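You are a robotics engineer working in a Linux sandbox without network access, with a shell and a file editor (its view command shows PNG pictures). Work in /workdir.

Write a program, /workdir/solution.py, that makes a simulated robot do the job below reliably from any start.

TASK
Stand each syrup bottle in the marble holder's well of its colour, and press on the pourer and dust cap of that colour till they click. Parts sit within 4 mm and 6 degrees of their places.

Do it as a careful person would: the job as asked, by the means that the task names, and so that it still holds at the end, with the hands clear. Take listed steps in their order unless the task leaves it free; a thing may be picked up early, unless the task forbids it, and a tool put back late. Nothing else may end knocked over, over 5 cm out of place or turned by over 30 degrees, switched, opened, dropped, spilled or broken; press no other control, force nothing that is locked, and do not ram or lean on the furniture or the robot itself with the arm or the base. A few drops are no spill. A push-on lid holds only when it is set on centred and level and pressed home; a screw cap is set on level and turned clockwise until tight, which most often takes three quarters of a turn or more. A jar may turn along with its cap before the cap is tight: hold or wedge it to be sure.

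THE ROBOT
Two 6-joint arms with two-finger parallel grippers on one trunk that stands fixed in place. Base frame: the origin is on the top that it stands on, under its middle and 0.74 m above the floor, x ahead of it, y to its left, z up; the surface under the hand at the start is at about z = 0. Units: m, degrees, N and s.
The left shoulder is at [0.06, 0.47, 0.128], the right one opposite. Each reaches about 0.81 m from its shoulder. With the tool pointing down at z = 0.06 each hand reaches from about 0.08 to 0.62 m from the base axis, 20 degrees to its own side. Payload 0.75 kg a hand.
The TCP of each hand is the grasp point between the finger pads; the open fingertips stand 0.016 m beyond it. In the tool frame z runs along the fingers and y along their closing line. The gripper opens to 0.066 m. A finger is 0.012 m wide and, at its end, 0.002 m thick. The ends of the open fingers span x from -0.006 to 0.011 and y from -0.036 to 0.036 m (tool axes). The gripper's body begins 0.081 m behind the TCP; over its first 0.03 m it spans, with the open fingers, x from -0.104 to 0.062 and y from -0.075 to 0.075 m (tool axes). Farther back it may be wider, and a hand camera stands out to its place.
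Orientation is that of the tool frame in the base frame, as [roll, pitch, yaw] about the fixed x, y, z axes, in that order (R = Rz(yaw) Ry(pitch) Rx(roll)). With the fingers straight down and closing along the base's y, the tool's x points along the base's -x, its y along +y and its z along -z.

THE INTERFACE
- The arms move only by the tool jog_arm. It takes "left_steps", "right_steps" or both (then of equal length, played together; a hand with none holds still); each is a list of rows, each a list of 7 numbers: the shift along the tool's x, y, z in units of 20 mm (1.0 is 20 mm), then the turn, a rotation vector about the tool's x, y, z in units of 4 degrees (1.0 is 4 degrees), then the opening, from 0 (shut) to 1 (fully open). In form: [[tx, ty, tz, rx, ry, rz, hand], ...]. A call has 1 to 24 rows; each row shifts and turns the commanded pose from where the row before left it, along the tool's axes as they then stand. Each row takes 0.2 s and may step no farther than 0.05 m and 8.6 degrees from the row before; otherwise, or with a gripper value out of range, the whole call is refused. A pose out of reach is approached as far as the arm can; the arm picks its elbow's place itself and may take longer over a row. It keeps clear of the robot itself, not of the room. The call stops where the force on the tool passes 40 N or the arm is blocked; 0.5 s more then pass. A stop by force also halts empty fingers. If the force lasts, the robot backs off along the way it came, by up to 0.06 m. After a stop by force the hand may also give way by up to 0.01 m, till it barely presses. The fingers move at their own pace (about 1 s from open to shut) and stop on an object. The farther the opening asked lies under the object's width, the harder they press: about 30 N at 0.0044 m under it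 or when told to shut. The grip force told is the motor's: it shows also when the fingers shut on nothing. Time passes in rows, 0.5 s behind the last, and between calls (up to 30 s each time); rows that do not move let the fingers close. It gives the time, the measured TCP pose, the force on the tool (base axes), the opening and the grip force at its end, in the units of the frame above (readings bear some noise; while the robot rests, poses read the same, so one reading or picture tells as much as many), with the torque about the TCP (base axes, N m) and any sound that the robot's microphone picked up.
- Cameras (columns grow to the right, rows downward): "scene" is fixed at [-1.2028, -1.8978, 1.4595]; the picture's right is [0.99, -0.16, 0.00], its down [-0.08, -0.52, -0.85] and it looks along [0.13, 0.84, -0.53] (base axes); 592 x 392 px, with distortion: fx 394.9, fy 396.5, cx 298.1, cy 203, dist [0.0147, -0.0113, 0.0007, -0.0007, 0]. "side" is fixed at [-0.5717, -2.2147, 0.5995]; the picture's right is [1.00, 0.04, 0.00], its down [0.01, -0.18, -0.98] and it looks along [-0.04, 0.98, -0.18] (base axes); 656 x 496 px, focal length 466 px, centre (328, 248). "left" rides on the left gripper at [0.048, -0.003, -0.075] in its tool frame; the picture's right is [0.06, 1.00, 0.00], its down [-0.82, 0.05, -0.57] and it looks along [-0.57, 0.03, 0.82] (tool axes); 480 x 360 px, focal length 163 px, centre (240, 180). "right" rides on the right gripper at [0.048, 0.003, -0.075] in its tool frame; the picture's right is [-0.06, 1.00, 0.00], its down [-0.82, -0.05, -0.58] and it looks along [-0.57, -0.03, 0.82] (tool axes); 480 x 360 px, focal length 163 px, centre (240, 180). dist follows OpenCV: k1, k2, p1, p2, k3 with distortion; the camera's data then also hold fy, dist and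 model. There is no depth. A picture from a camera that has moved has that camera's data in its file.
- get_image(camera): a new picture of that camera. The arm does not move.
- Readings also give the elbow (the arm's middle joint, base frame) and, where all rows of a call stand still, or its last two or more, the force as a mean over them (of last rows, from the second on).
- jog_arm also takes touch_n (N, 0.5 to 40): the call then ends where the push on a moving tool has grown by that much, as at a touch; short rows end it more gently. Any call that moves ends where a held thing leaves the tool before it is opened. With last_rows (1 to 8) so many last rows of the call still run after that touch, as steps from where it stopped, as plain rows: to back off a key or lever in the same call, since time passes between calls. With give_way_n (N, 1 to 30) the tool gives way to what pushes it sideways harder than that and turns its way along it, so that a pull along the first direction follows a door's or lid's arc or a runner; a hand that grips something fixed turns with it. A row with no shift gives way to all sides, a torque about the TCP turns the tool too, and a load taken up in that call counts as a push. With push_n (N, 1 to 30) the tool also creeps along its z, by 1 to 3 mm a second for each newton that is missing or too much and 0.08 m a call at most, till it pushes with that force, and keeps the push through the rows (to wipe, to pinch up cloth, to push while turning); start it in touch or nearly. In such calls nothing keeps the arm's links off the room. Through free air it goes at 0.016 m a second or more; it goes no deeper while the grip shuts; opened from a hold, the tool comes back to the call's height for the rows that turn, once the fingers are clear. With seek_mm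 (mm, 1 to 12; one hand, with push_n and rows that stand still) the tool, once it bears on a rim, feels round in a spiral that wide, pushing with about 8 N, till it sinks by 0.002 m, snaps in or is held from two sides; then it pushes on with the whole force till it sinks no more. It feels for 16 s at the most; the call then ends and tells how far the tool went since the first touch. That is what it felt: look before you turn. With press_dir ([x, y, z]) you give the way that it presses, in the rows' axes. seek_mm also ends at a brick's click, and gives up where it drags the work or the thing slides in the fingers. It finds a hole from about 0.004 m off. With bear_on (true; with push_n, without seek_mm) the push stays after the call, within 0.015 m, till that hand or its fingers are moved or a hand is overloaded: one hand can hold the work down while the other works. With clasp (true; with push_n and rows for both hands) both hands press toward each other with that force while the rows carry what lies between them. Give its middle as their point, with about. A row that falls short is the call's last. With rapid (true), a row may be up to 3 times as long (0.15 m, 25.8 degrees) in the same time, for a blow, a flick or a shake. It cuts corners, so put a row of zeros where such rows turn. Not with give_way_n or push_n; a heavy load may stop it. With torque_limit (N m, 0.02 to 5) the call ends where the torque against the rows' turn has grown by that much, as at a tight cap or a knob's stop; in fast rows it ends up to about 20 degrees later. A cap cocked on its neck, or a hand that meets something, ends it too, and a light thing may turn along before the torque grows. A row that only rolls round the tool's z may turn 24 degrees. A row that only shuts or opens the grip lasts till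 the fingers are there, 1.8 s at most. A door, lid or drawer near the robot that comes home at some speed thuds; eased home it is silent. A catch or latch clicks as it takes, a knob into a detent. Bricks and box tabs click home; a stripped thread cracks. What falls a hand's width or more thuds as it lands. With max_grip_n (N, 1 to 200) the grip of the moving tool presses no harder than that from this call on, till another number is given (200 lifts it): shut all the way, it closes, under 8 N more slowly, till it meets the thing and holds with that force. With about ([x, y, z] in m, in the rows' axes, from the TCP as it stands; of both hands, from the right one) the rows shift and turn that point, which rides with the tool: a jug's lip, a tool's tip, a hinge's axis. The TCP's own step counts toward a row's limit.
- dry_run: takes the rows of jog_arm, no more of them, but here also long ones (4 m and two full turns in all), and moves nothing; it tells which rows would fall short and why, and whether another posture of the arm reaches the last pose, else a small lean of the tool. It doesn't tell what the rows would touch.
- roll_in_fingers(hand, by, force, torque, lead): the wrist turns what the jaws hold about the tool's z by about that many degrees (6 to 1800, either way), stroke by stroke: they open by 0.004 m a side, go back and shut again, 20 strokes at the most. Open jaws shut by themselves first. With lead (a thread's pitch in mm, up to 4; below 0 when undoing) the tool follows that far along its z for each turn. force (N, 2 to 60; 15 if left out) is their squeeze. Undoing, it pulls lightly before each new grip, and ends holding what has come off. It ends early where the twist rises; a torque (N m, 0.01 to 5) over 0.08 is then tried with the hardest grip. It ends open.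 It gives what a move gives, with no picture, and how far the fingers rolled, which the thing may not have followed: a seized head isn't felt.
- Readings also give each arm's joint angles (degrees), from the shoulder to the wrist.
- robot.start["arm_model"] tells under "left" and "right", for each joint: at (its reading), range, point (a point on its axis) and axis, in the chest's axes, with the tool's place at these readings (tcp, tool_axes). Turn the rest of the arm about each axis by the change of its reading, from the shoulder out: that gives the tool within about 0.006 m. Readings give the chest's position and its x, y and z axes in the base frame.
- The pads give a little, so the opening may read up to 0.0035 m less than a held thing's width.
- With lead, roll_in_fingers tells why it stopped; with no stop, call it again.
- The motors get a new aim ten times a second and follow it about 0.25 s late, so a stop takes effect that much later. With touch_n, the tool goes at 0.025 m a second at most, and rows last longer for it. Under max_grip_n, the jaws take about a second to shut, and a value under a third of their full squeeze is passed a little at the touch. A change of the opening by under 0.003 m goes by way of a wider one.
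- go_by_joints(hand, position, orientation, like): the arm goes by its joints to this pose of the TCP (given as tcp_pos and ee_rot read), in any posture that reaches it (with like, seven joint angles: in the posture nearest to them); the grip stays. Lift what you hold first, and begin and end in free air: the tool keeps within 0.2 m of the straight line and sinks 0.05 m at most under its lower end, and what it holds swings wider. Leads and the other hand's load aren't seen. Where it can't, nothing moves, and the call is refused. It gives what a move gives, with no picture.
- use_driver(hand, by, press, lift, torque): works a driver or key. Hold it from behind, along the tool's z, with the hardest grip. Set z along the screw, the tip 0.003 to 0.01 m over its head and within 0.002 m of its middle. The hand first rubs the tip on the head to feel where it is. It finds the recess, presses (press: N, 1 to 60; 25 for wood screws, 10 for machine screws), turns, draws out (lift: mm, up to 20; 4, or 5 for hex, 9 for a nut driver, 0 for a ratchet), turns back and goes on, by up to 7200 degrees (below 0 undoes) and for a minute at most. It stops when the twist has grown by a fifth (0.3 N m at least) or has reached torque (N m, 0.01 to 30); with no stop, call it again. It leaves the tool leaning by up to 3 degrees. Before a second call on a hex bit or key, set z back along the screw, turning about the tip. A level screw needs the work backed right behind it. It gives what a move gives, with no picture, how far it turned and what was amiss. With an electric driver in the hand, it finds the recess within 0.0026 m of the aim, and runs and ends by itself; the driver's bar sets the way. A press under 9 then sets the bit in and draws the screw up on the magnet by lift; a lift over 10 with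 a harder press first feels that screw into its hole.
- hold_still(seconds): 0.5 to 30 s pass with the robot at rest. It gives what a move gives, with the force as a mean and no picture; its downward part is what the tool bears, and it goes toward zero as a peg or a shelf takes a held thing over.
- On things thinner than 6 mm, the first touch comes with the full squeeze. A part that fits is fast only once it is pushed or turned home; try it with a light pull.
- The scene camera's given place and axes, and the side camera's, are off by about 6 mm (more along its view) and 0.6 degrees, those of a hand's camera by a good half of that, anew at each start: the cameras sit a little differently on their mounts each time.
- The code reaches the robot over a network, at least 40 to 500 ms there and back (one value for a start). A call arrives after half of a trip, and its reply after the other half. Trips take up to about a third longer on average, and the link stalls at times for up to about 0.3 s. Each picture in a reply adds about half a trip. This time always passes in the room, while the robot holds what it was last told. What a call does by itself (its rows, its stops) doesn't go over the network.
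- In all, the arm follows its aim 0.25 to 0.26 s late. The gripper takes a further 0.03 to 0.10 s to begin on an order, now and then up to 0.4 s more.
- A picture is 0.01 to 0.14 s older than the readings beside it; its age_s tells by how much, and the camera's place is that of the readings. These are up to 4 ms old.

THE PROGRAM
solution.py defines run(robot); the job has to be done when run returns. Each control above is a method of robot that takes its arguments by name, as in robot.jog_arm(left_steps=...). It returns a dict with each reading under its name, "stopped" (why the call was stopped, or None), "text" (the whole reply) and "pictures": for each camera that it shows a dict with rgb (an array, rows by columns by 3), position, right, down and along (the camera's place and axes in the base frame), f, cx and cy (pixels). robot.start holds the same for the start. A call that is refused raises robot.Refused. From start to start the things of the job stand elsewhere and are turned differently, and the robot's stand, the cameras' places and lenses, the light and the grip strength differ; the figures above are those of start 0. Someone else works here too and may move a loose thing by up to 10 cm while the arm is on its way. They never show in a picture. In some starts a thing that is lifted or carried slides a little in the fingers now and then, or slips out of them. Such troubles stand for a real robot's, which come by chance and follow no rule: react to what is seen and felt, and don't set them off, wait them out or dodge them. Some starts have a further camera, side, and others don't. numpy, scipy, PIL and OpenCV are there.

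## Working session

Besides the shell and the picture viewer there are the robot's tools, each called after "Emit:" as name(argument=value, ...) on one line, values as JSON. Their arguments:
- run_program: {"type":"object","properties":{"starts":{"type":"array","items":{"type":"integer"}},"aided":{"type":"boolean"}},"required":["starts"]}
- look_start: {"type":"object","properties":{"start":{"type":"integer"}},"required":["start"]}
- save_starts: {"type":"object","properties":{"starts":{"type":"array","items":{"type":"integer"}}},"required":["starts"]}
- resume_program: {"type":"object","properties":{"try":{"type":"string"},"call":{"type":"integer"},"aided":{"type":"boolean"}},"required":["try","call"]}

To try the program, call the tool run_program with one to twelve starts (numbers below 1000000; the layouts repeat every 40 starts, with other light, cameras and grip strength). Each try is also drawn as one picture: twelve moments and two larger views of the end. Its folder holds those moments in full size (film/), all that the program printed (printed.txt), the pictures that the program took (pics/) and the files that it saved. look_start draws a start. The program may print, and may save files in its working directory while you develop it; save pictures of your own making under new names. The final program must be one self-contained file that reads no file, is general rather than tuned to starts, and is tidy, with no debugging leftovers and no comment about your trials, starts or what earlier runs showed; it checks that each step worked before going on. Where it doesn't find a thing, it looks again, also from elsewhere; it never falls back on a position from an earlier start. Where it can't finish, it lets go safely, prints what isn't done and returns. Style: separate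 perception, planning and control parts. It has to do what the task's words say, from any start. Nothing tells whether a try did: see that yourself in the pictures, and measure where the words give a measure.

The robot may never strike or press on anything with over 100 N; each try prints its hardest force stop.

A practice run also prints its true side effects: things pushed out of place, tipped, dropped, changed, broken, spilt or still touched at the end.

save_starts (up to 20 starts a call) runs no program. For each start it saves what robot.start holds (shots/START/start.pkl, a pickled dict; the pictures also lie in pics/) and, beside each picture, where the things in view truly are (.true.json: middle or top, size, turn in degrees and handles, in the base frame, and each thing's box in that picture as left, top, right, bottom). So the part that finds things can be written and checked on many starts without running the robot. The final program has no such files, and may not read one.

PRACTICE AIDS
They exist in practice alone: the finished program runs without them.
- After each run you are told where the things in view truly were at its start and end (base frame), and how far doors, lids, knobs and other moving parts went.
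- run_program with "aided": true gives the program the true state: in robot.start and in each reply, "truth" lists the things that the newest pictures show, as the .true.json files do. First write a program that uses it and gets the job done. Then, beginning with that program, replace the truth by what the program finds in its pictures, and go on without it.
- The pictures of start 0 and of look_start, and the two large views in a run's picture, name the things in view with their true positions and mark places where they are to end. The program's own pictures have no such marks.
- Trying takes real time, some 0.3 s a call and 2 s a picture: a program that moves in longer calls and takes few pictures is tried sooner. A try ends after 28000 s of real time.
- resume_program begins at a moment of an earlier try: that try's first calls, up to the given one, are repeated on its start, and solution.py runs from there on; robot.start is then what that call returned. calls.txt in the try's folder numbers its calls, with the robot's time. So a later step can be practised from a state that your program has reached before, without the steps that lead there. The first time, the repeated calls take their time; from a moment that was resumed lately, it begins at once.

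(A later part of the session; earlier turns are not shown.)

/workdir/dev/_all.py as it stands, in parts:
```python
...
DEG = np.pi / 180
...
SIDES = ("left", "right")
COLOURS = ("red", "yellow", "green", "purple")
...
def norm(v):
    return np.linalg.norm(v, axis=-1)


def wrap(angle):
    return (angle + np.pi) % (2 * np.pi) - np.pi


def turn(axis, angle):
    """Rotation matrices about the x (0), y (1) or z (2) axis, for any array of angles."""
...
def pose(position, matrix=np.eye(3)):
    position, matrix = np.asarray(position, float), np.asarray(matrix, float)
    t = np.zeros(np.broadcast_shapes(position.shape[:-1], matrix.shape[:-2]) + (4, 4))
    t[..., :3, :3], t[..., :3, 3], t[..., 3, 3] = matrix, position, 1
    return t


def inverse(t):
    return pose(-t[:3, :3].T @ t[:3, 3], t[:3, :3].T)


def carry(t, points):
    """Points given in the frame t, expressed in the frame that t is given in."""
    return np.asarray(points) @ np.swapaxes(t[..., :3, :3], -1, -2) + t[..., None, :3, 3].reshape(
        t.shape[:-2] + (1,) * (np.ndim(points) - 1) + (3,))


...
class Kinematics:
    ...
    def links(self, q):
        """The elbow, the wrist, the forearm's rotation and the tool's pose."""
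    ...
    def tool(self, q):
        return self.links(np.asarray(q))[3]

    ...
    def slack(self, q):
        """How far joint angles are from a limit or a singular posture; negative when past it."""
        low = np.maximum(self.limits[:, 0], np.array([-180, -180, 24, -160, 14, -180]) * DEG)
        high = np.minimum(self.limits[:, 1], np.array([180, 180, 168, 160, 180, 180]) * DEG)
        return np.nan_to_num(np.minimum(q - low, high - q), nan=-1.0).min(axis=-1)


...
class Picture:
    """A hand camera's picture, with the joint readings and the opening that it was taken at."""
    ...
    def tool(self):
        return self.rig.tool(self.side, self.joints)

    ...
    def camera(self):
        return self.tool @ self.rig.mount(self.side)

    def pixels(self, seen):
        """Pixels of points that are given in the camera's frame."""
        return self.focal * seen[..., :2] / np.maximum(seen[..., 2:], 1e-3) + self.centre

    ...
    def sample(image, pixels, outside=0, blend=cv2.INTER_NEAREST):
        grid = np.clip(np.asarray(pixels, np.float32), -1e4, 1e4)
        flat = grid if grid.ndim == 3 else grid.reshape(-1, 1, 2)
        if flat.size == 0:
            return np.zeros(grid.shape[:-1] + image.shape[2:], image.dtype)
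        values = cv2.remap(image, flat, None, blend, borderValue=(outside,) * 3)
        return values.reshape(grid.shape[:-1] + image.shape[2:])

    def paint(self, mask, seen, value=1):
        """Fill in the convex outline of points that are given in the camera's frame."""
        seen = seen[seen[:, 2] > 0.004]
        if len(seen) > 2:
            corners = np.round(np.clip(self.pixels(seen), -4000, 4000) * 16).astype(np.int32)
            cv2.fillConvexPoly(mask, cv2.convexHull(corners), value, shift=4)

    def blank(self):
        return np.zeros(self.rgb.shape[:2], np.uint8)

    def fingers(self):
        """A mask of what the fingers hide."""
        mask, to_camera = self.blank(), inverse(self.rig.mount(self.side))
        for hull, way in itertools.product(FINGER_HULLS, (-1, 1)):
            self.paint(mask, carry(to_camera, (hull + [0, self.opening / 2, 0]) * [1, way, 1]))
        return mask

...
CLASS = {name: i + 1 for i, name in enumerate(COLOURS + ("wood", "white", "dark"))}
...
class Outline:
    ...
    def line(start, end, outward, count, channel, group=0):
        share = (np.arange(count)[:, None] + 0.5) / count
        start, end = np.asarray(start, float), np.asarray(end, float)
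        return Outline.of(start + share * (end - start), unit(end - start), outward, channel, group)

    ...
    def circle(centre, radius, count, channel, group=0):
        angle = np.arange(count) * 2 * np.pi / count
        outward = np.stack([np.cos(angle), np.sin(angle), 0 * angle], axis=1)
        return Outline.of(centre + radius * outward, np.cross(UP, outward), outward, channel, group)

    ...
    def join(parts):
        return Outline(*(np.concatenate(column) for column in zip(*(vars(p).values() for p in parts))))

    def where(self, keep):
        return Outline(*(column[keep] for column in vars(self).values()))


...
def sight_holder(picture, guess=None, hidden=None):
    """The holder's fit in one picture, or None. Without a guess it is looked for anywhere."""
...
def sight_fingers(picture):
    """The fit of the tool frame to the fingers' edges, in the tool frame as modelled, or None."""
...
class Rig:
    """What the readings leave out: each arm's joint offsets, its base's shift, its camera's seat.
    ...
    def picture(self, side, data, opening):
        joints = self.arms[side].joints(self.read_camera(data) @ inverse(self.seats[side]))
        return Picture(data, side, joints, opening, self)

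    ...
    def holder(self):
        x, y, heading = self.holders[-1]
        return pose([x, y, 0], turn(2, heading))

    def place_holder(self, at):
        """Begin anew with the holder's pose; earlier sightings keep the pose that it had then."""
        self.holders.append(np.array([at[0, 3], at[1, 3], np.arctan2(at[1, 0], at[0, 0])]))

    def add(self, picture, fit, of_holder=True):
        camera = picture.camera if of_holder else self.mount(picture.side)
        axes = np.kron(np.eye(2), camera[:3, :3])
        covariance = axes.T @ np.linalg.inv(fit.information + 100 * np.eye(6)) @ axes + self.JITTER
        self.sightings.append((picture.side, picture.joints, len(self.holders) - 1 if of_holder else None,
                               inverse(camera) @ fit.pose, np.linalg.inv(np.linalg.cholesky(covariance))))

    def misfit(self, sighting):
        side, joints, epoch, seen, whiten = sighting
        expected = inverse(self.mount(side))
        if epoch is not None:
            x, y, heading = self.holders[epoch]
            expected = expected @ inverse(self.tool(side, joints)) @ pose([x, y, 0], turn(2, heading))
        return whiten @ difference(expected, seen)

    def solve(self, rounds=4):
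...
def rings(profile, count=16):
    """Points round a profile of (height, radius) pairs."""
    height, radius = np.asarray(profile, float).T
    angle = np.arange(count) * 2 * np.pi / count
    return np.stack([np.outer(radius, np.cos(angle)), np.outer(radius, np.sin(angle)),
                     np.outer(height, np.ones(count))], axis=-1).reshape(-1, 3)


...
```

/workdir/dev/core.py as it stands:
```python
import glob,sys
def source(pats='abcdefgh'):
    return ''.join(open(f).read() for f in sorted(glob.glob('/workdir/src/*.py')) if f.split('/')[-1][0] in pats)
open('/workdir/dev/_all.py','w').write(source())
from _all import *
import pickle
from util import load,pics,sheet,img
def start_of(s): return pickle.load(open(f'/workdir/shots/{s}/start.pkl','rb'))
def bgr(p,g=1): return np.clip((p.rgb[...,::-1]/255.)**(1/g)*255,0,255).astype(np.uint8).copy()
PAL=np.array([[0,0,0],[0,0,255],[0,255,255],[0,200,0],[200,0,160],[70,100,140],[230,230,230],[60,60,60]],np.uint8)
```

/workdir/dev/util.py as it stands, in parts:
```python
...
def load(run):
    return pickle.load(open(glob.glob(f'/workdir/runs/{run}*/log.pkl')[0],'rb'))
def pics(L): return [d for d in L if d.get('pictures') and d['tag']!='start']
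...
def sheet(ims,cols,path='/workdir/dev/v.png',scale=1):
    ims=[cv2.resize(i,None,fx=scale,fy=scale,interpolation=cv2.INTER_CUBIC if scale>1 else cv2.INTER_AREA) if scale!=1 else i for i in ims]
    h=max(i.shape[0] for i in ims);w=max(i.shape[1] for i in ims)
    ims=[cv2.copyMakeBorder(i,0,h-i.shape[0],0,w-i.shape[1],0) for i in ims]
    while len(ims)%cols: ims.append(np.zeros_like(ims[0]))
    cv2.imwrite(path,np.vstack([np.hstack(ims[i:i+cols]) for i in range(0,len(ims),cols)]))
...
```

```bash
cd /workdir/dev; cat > sv.py <<'E'
from core import *
def survey(s,run='012'):
    L=load(f'{run}_start{s}/'[:-1]) if 0 else pickle.load(open(f'/workdir/runs/{run}_start{s}/log.pkl','rb'))
    rig=Rig(L[0]);T={}
    for d in L[::-1]: T.update({t['name']:t for t in d.get('truth',[])})
    D=pics(L);P=[rig.picture(d['hand'],d['pictures'][d['hand']],d['state'][d['hand']+'_grip_width']) for d in D]
    for h in SIDES:
        Q=[p for p in P if p.side==h][:7];c=Picture(dict(rgb=np.percentile([p.rgb for p in Q],85,axis=0).astype(np.uint8),f=Q[0].focal,cx=240,cy=180),h,Q[0].joints,.066,rig)
        f=sight_fingers(c)
        if f:rig.add(c,f,False)
        else:print('no fingers',h)
    rig.solve();n={h:0 for h in SIDES}
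    for p in P:
        f=sight_holder(p)
        if f:
            if not rig.holders: rig.place_holder(f.pose)
            rig.add(p,f);n[p.side]+=1
    rig.solve()
    print(s,n,len(T),np.array([norm(rig.misfit(x)) for x in rig.sightings]).round(1).max(),(rig.holder[:2,3]-T['marble bottle holder']['centre'][:2])*1000)
    return rig,P,T
if __name__=='__main__':
    A={s:survey(s) for s in(7,28,6,19,4,14)};pickle.dump(A,open('sv.pkl','wb'))
    P=A[28][1];sheet([x for i in(0,3,4,6,7,11) for x in(bgr(P[i],1.2),PAL[P[i].classes])],4,scale=.8)
E
python sv.py
```

```text
7 {'left': 9, 'right': 9} 15 2.3 [-0.66 -0.66]
28 {'left': 7, 'right': 7} 15 4.6 [ 6.89 -2.75]
6 {'left': 8, 'right': 7} 15 2.6 [ 1.34 -0.57]
19 {'left': 8, 'right': 9} 15 2.6 [3.06 0.36]
4 {'left': 8, 'right': 4} 15 4.5 [0.29 0.99]
14 {'left': 9, 'right': 8} 15 3.2 [ 1.35 -0.76]
```

View /workdir/dev/v.png

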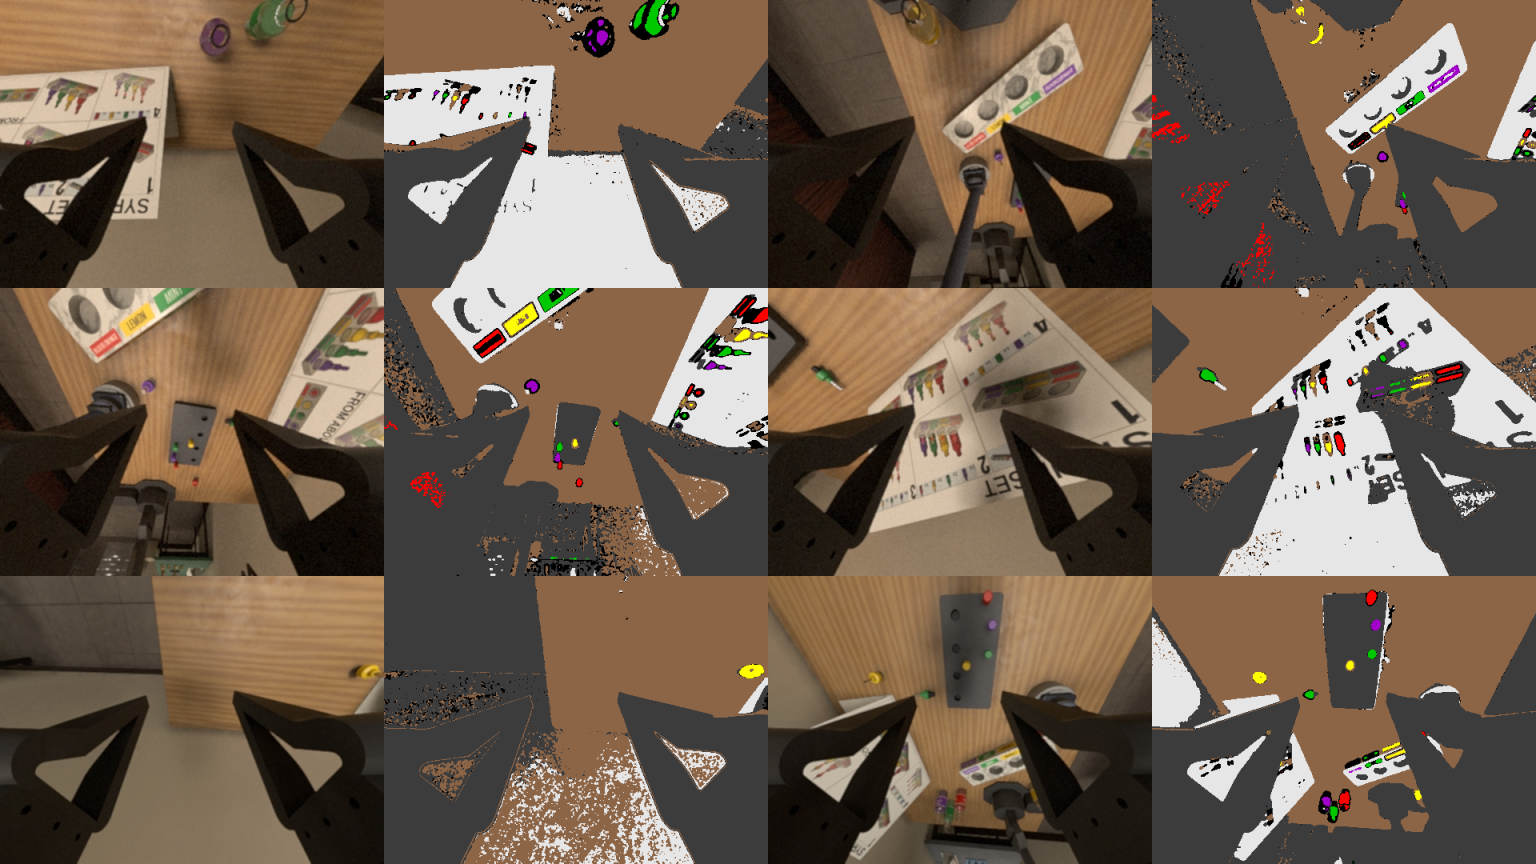

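```bash
cd /workdir/dev; cat > top.py <<'E'
from core import *
A=pickle.load(open('sv.pkl','rb'));out=[]
X,Y=np.meshgrid(np.arange(.75,-.25,-.0025),np.arange(.8,-.8,-.0025),indexing='ij')
for s in(28,6):
    rig,P,T=A[s];G=np.stack([X,Y,0*X],-1);C=[];K=[]
    for p in P:
        seen=carry(inverse(p.camera),G);px=p.pixels(seen);f=cv2.dilate(p.fingers(),np.ones((9,9)))
        ok=(p.sample(f,px,1)==0)&(seen[...,2]>.02)&(norm(seen)<2.2*p.camera[2,3])
        C.append(np.where(ok[...,None],p.sample(p.rgb,px),np.nan));K.append(np.where(ok,p.sample(p.classes,px),255))
    K=np.array(K);n=(K!=255).sum(0)
    import warnings;warnings.simplefilter('ignore')
    im=np.nan_to_num(np.nanmedian(C,0)*1.4).clip(0,255).astype(np.uint8)[...,::-1].copy()
    m=np.stack([(K==CLASS[c]).sum(0)/np.maximum(n,1)*255 for c in('dark','white','wood')],-1).astype(np.uint8)
    px=lambda p:(int((.8-p[1])/.0025),int((.75-p[0])/.0025))
    for k in('syrup leaflet','pourer stand'):
        t=T[k];R=turn(2,t['yaw']*DEG);Q=[px(t['centre']+R@(np.array(t['size'])*[a,b,0]/2)) for a,b in((1,1),(1,-1),(-1,-1),(-1,1))]
        for i in(im,m):cv2.polylines(i,[np.array(Q)],True,(255,255,0))
    for i in(im,m):
        for c in((.06,.47),(.06,-.47),(0,0)):cv2.circle(i,px(c),int(.1/.0025),(255,255,255));cv2.circle(i,px(c),int(.05/.0025),(255,255,255))
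    out+=[im,m]
sheet(out,2,scale=1.15)
E
python top.py
```

```text
(no output)
```

View /workdir/dev/v.png

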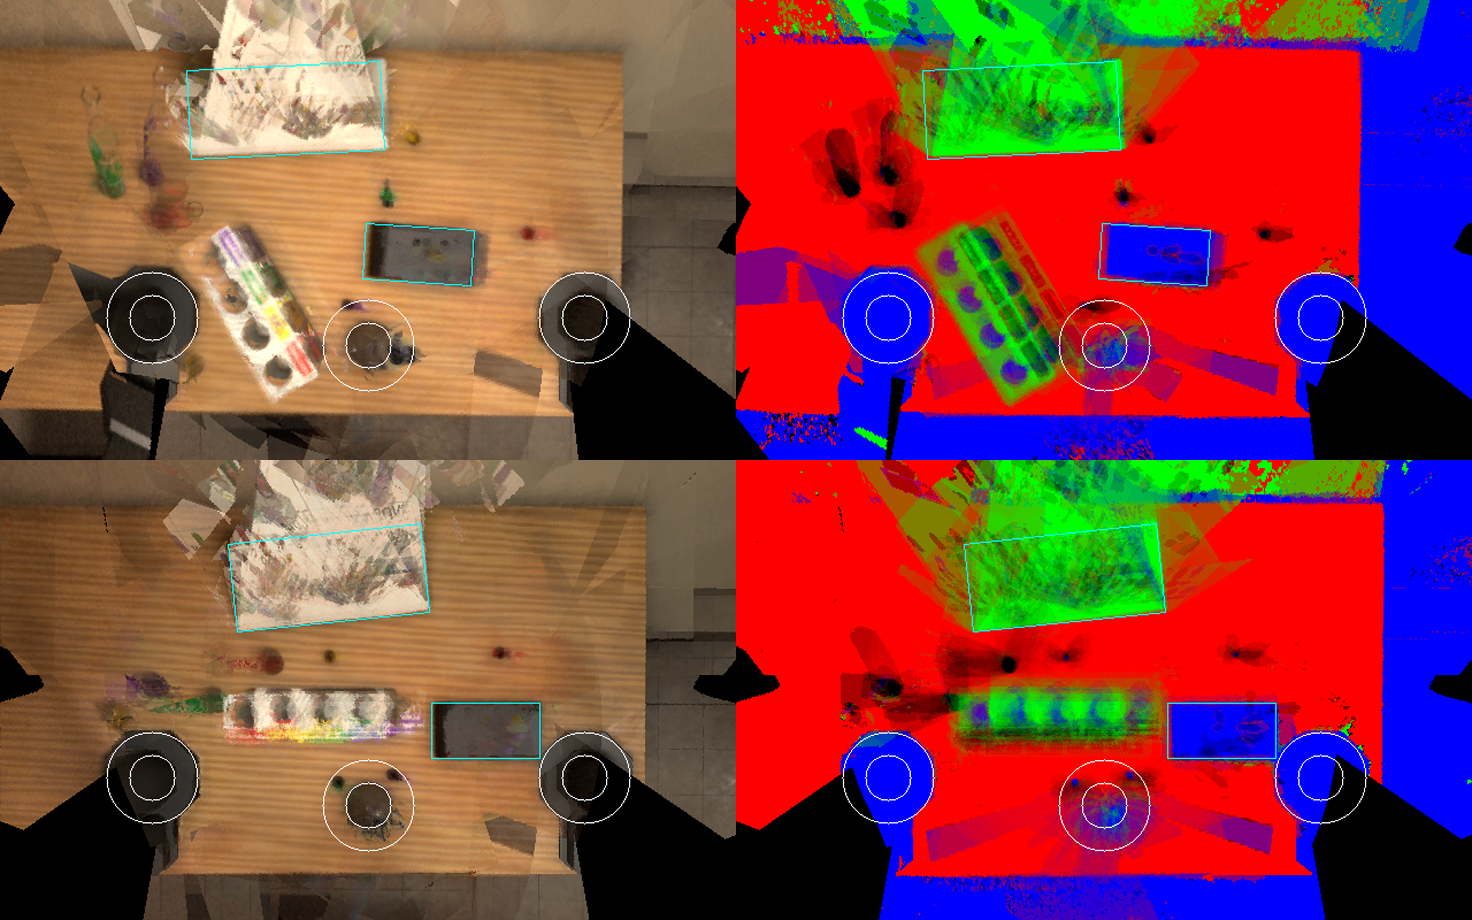

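```bash
cd /workdir/dev; cat > ov.py <<'E'
from core import *
A=pickle.load(open('sv.pkl','rb'));out=[]
MAST=[(0,.056),(.016,.056),(.03,.03),(.07,.016),(.2,.016),(.35,.016),(.5,.016)]
BASE=[(0,.1),(.02,.1),(.075,.075),(.15,.06)]
for s,idx in((28,(0,3,4)),(6,(16,23,17)),(19,(15,22,5))):
    rig,P,T=A[s];off=np.r_[rig.holder[:2,3]-T['marble bottle holder']['centre'][:2],0]
    t=T['syrup leaflet'];L=pose(np.r_[t['centre'][:2],0]+off,turn(2,t['yaw']*DEG))
    for i in idx:
        p=P[i];a=bgr(p,1.5)
        def dots(X,c):
            seen=carry(inverse(p.camera),X)
            for q in p.pixels(seen[seen[:,2]>.02]):cv2.circle(a,tuple(np.clip(q,-999,999).round().astype(int)),1,c,-1)
        dots(rings(MAST,20)+off,(0,255,255))
        for h in SIDES:dots(rings(BASE,20)+off+rig.arms[h].shoulder*[1,1,0],(255,255,0))
        u=np.linspace(0,1,15)[:,None]
        for x in(-.21,.21):dots(carry(L,[x,-.0965,0]+u*[0,.135,.265]),(0,0,255))
        dots(carry(L,[-.21,.0385,.265]+u*[.42,0,0]),(0,0,255))
        out.append(a)
sheet(out,3)
E
python ov.py
```

```text
(no output)
```

View /workdir/dev/v.png

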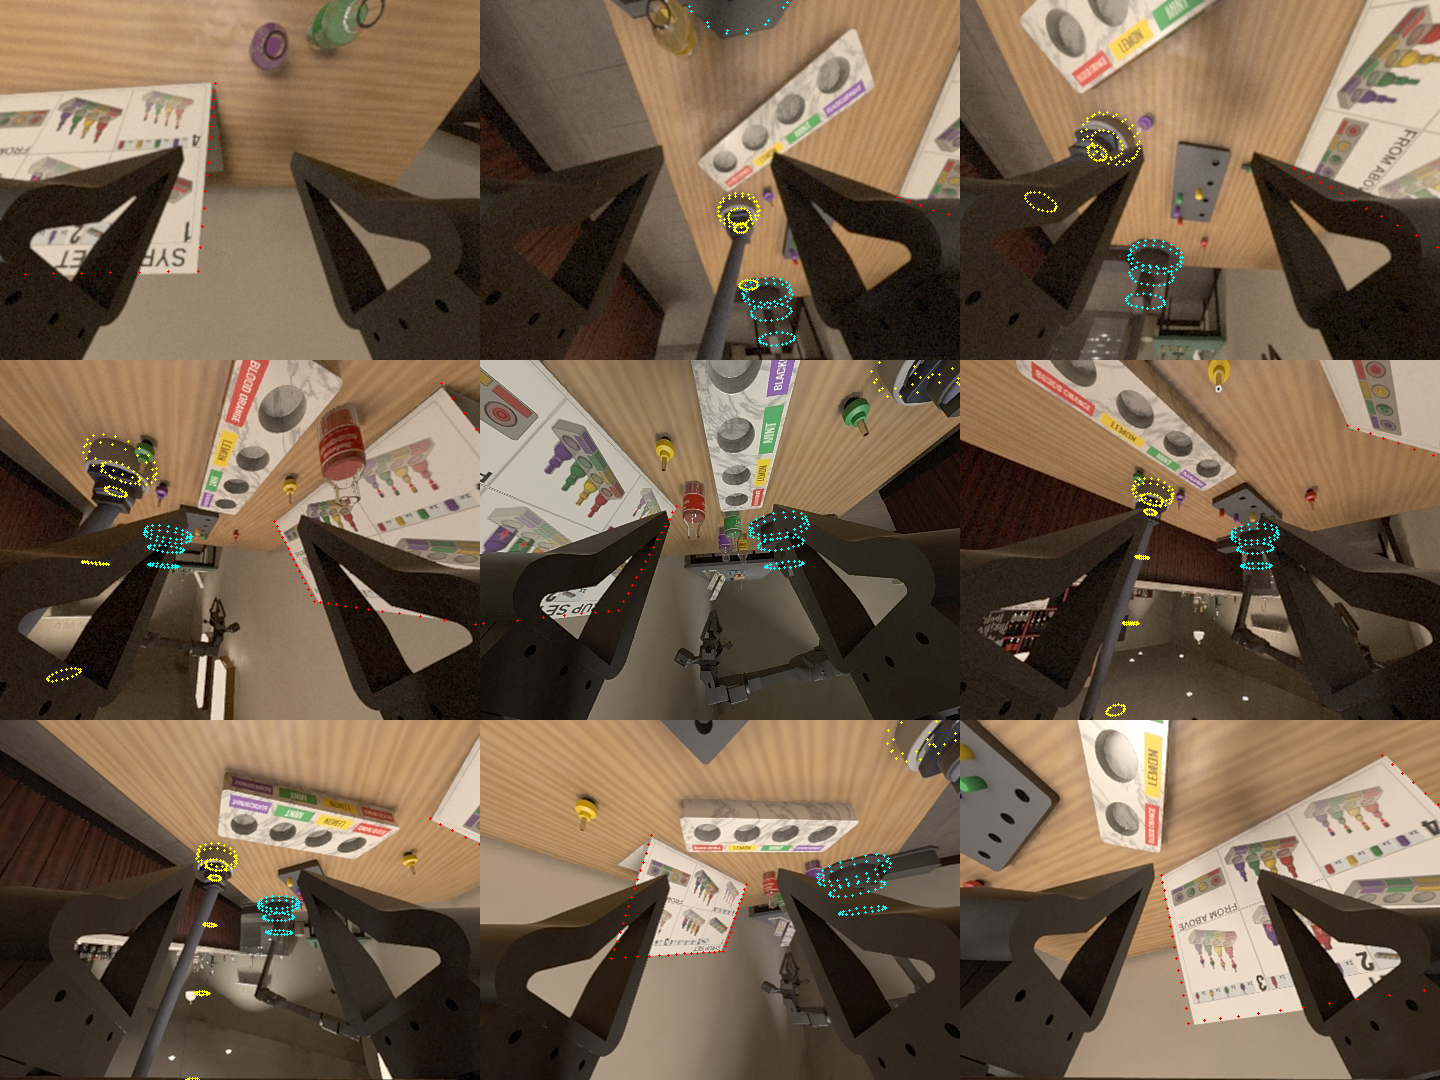

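```bash
cd /workdir/dev; cat > chroma.py <<'E'
from core import *
A=pickle.load(open('sv.pkl','rb'))
NAME=dict(red='blood orange',yellow='lemon',green='mint',purple='blackcurrant')
COL=dict(red=(0,0,255),yellow=(0,200,220),green=(0,170,0),purple=(200,0,160))
ims=[np.full((700,700,3),255,np.uint8) for i in range(2)];rng=np.random.default_rng(0)
def plot(im,a,b,c,n):
    for i in rng.permutation(len(a))[:n]:cv2.circle(im,(int(350+a[i]*200),int(300-b[i]*200)),1,c,-1)
for s,(rig,P,T) in A.items():
    off=np.r_[rig.holder[:2,3]-T['marble bottle holder']['centre'][:2],0]
    for p in P:
        sm=cv2.GaussianBlur(p.rgb.astype(np.float32),(0,0),.7)+4;a,b=np.log(sm[...,0]/sm[...,1]),np.log(sm[...,2]/sm[...,1]);w=p.classes==CLASS['wood']
        if w.sum()<3000:continue
        a=a-np.median(a[w]);b=b-np.median(b[w]);F=cv2.dilate(p.fingers(),np.ones((9,9)));tc=inverse(p.camera)
        def region(X,near=.45):
            m=p.blank();seen=carry(tc,X)
            if norm(seen.mean(0))<near and seen[:,2].min()>.02:p.paint(m,seen)
            return (m>0)&(F==0)
        m=cv2.erode(cv2.morphologyEx(w.astype(np.uint8),cv2.MORPH_CLOSE,np.ones((7,7))),np.ones((5,5)))>0;m&=F==0;m[150:]=0
        for im in ims:plot(im,a[m],b[m],(70,100,140),60)
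        m=region(carry(rig.holder,[[x,y,.042] for x in(-.15,.15) for y in(-.015,.045)]))
        for im in ims:plot(im,a[m],b[m],(170,170,170),25)
        t=T['pourer stand'];m=region(carry(pose(t['centre']+off,turn(2,t['yaw']*DEG)),[[x,y,.013] for x in(-.1,.1) for y in(-.05,.05)]))
        for im in ims:plot(im,a[m],b[m],(0,0,0),15)
        for c in COLOURS:
            m=region(rings([(.03,.018),(.083,.018)])+np.r_[T[NAME[c]+' syrup bottle']['centre'][:2],0]+off);plot(ims[0],a[m],b[m],COL[c],60)
            for k,z,r in((' pourer',.027,.008),(' dust cap',.048,.003)):
                m=region(rings([(z,r),(z+.001,r)])+np.r_[T[c+k]['centre'][:2],0]+off,.4);plot(ims[1],a[m],b[m],COL[c],20)
for im in ims:
    for v in np.arange(-2,2,.5):
        cv2.line(im,(int(350+v*200),0),(int(350+v*200),700),(220,220,220));cv2.line(im,(0,int(300-v*200)),(700,int(300-v*200)),(220,220,220))
sheet(ims,2)
E
python chroma.py
```

```text
(no output)
```

View /workdir/dev/v.png

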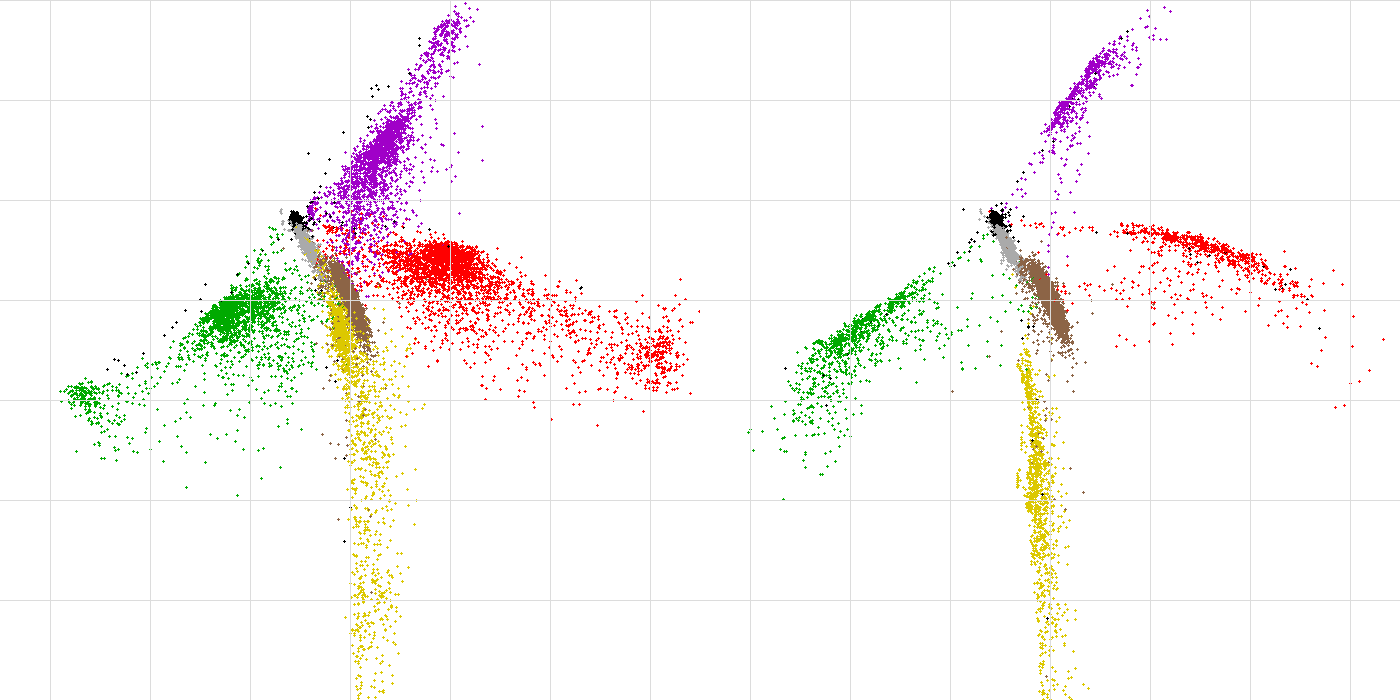

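```bash
cd /workdir/dev; cat > kp.py <<'E'
from core import *
import glob
def grav(K,q):
    def pts(q):
        e,w,f,t=K.links(q);return np.array([e[2],w[2],t[2,3]-w[2],t[2,0]*.1])
    return np.array([(pts(q+d)-pts(q))/1e-5 for d in np.eye(6)*1e-5])
rig=Rig(start_of(3));D={};H={}
for f in sorted(glob.glob('/workdir/runs/012*/log.pkl'))+[glob.glob(f'/workdir/runs/{r}*/log.pkl')[0] for r in('007','008','010')]:
    L=pickle.load(open(f,'rb'))
    for d in L:
        h=d.get('hand')
        if 'path' not in d or d['tag'] in('d1','d2'):continue
        K=rig.arms[h];q=d['q'][h];c=d['path'][-1];b=d['path'][max(-4,-len(d['path']))]
        if K.slack(q)<0 or K.slack(c)<0:continue
        row=(wrap(q-c)/DEG,wrap(c-b)/DEG,grav(K,q))
        if d[h+'_finger_force']>5:
            if '008' in f and d['tag']!='bline':H.setdefault(0,[]).append(row)
        else:D.setdefault((f.split('/')[3][:3]+f.split('start')[1].split('/')[0],h[0]),[]).append(row)
for j,cols in((0,[]),(1,[0,1,2,3]),(2,[1,2,3]),(3,[2,3]),(4,[2,3]),(5,[3])):
    A=[];y=[];key=[]
    for k,v in D.items():
        for lag,dq,G in v:
            if abs(dq[j])>1.2:A.append(np.r_[G[j,cols],np.sign(dq[j])]);y.append(lag[j]);key.append(k)
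    A,y=np.array(A),np.array(y);s=np.linalg.lstsq(A,y,rcond=None)[0];r=y-A@s
    print(j,len(y),s,'res',r.std().round(3),' '.join('%.2f/%.2f'%(r[m].mean(),(r*A[:,-1])[m].mean()) for k in D if (m:=np.array([x==k for x in key])).sum()>5))
    if j in(1,2,4):print('   bottle',np.array([(lag[j]-np.r_[G[j,cols],np.sign(dq[j])]@s)/(G[j,1]+G[j,2]) for lag,dq,G in H[0] if abs(dq[j])>.5]))
E
python kp.py
```

```text
0 191 [-3.05] res 15.461 0.94/2.65 -0.70/2.73 0.86/2.69 -1.12/2.87 -13.26/-13.42 -0.72/2.88 15.62/-18.87 -0.82/2.78 0.87/2.73 -0.52/2.80 0.91/2.74 -0.49/2.82 -0.16/2.82
1 202 [-5.32 -1.25  7.33  1.56 -1.01] res 1.993 0.00/0.24 0.02/0.17 -0.05/0.11 -0.11/-0.07 -2.02/-2.61 -0.15/0.31 2.39/-1.65 -0.24/0.21 0.08/0.22 0.10/0.27 0.07/0.29 -0.11/-0.06 0.03/0.43 0.18/0.52 0.67/0.48
   bottle [ 1.78  0.33 -1.54 -2.05]
2 223 [-10.72  39.12 -10.51  -0.68] res 3.693 -1.12/1.02 -0.78/-0.00 -1.12/0.77 -0.59/0.22 1.96/-1.55 -0.30/0.07 7.28/-7.08 0.38/-0.54 -1.07/0.99 -1.29/0.59 -0.96/1.02 -0.86/0.60 0.06/0.15 0.61/0.15 0.73/0.50 2.02/0.23
   bottle [ 4.78  4.09  2.51  4.24  4.8  -5.42 -5.91 -6.93 -7.42 -7.21]
3 103 [95.95 -0.55 -6.75] res 10.323 2.00/1.43 -3.28/4.10 2.48/1.47 -1.28/3.00 16.44/-13.38 -4.36/2.01 -7.65/-9.45 -3.90/3.33 1.30/1.24 -4.10/3.65 1.77/1.32 -2.98/3.09
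4 244 [43.72 22.23 -1.18] res 5.458 -0.69/-0.22 -0.50/0.69 -0.30/-0.01 -0.35/-0.30 9.59/1.74 0.10/0.12 5.57/-7.97 0.17/0.25 -0.32/-0.06 -0.12/-0.12 -0.57/-0.05 -0.51/0.07 -0.97/0.83 0.75/0.59 -0.42/0.59 2.40/-0.98
   bottle [  -659.94 -96407.51   1267.47    796.39    898.19    -35.9     -36.02    -16.8     -17.1     -18.32]
5 155 [-745.14   -5.34] res 17.987 -0.59/3.39 -1.69/4.87 -0.96/4.32 -0.77/4.54 -3.64/-19.72 2.42/3.59 7.97/-28.31 0.13/4.38 1.90/2.94 -1.71/3.50 0.13/2.99 -0.79/3.93 -0.45/4.85
```

```bash
cd /workdir/dev; cat > t4.py <<'E'
from core import *
for s in(28,4):
    L=pickle.load(open(f'/workdir/runs/012_start{s}/log.pkl','rb'));K=Rig(L[0]).arms['left']
    for d in L[33:]:
        if 'path' in d and d['hand']=='left':
            print(s,(d['cmd']['left']/DEG).round(),(d['q']['left']/DEG).round(),d['left_joint angles'],(K.tool(d['cmd']['left'])[:3,3]-d['left_tcp_pos'])*1000,[l[:200] for l in d['text'].split('\n') if not l.startswith(('left','right','chest','t:'))])
E
python t4.py
```

```text
28 [-165.  -58.  137.   39.  120. -105.] [-164.  -59.  137.   39.  119. -104.] [164.4, -58.6, 0.0, 137.0, -39.0, 119.6, 104.3] [-0.51 -0.44  1.17] []
28 [ 14. -58. 142. -33. 120. 120.] [-114.  -61.  139.   22.  122.  -15.] [113.5, -60.9, 0.0, 138.6, -22.4, 121.9, 14.8] [-50.83 -75.09   0.64] []
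28 [-99. -58. 137.  16.  72. -25.] [-99. -60. 138.  21. 122. -14.] [99.0, -59.6, 0.0, 138.5, -20.6, 122.5, 13.6] [ -36.97 -172.86   13.28] []
28 [-50. -50. 136. -24.  78.  58.] [-99. -60. 139.  21. 122. -14.] [99.0, -59.6, 0.0, 138.5, -20.6, 122.5, 13.6] [ -18.98 -174.69   -2.09] []
28 [-37.  -2.  92. -32. 105. 112.] [-26. -21. 103.  14. 110.  91.] [25.8, -21.3, 0.0, 102.9, -14.5, 110.1, -91.1] [ -24.83 -213.19  -16.43] []
28 [-99. -30. 112.  19.  99. -84.] [-85. -22. 131.  25. 125. -78.] [84.7, -22.1, 0.0, 131.4, -24.6, 125.4, 78.2] [ -42.14 -141.15   42.56] []
28 [  0. -20.  96.   1. 106.   2.] [-48. -19. 116.  50. 126. -43.] [47.5, -18.6, 0.0, 115.6, -50.2, 125.5, 43.4] [57.73 16.74 -3.18] []
4 [ 57. -52. 137. -36. 117. 120.] [ 57. -52. 137. -36. 117. 119.] [-56.8, -51.5, 0.0, 137.2, 35.8, 116.7, -119.4] [-0.37 -1.52  1.07] []
4 [-155.  -55.  142.   34.  113. -110.] [-22. -57. 138. -18. 116.  16.] [22.3, -57.4, 0.0, 138.1, 17.7, 116.3, -16.1] [ 32.18 -44.25   1.79] []
4 [-17. -62. 139. -21.  83.  48.] [-35. -53. 139. -10. 118.  19.] [35.0, -52.5, 0.0, 139.5, 10.5, 117.8, -18.6] [101.79 -68.88  16.98] []
4 [-92. -62. 138.  17.  76. -27.] [-35. -52. 139. -10. 118.  19.] [35.0, -52.5, 0.0, 139.5, 10.5, 117.9, -18.6] [  58.61 -113.07   28.88] []
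4 [-20.  -4.  96. -33. 105. 117.] [-26.   0. 136. -10. 107.  84.] [25.9, 0.2, 0.0, 135.6, 9.8, 107.1, -83.8] [ 157.98 -124.14  139.65] []
4 [-90. -16. 116.  24.  83. -91.] [-24.   1. 135. -10. 108.  79.] [23.5, 0.6, 0.0, 135.4, 10.0, 108.4, -79.2] [   8.29 -194.36   71.93] []
4 [ -0. -19.  96.  -1. 104.   4.] [-25.   1. 135. -11. 107.  78.] [25.1, 1.2, 0.0, 135.3, 11.2, 107.3, -77.9] [176.35  71.6  174.14] []
```

```bash
cd /workdir/dev; sed -i 's/        if K.slack(q)<0 or K.slack(c)<0:continue/        if K.slack(q)<0 or K.slack(c)<0 or abs(wrap(q-c)).max()>5*DEG:continue/' kp.py; sed -i 's/(1,\[0,1,2,3\]),(2,\[1,2,3\]),(3,\[2,3\]),(4,\[2,3\]),(5,\[3\])/(1,[0,1,2]),(2,[1,2]),(3,[2]),(4,[2]),(5,[])/' kp.py; python kp.py
```

```text
0 179 [-0.28] res 0.259 0.15/-0.12 -0.06/-0.04 0.07/-0.08 -0.05/0.10 0.09/-0.08 -0.08/0.11 0.02/0.02 -0.03/0.01 0.08/-0.04 -0.13/0.03 0.12/-0.03 -0.10/0.05 -0.16/0.05
1 195 [-1.54 -1.57 -1.37 -0.6 ] res 0.261 -0.02/0.09 0.09/-0.06 -0.04/0.01 0.01/-0.16 -0.02/0.06 0.08/-0.03 0.03/-0.02 -0.15/-0.14 -0.02/0.07 0.17/-0.02 0.07/0.13 0.00/-0.15 -0.06/0.07 -0.04/0.09 -0.03/0.04
   bottle [-0.07  0.03 -1.18 -0.34]
2 217 [-2.23 -1.01 -0.64] res 0.401 -0.10/0.11 -0.22/0.09 -0.16/0.02 -0.03/-0.27 -0.29/0.15 0.15/-0.14 -0.16/0.06 -0.51/0.21 -0.26/0.23 -0.12/-0.29 0.25/-0.00 -0.24/-0.02 0.04/0.10 0.04/-0.27
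   bottle [-0.68 -1.04 -1.9  -0.02  0.44  0.26 -0.03 -0.5  -0.86 -0.59]
3 91 [-2.95 -0.25] res 0.244 -0.01/-0.11 -0.09/0.09 0.03/0.03 0.01/0.07 -0.05/0.01 -0.04/0.01 0.04/-0.09 -0.05/-0.05 0.12/-0.05 -0.01/0.03
4 235 [-0.44 -0.23] res 0.265 0.01/0.01 0.03/0.12 0.07/0.05 0.03/-0.08 0.00/0.09 0.13/-0.04 -0.04/0.07 -0.16/-0.00 0.02/-0.05 0.20/0.06 0.04/0.15 0.04/-0.04 -0.21/0.00 0.20/-0.26 0.00/-0.02 0.08/-0.09
   bottle [   -92.45 -10717.68    171.07     10.44    -68.07     -2.36     -1.79     -1.22     -0.91     -1.72]
5 143 [-0.46] res 0.326 0.09/-0.16 -0.16/0.04 0.04/-0.06 0.01/0.12 -0.02/0.08 -0.08/0.00 0.02/-0.06 -0.06/-0.15 -0.07/-0.13 -0.15/0.08 -0.30/0.04
```

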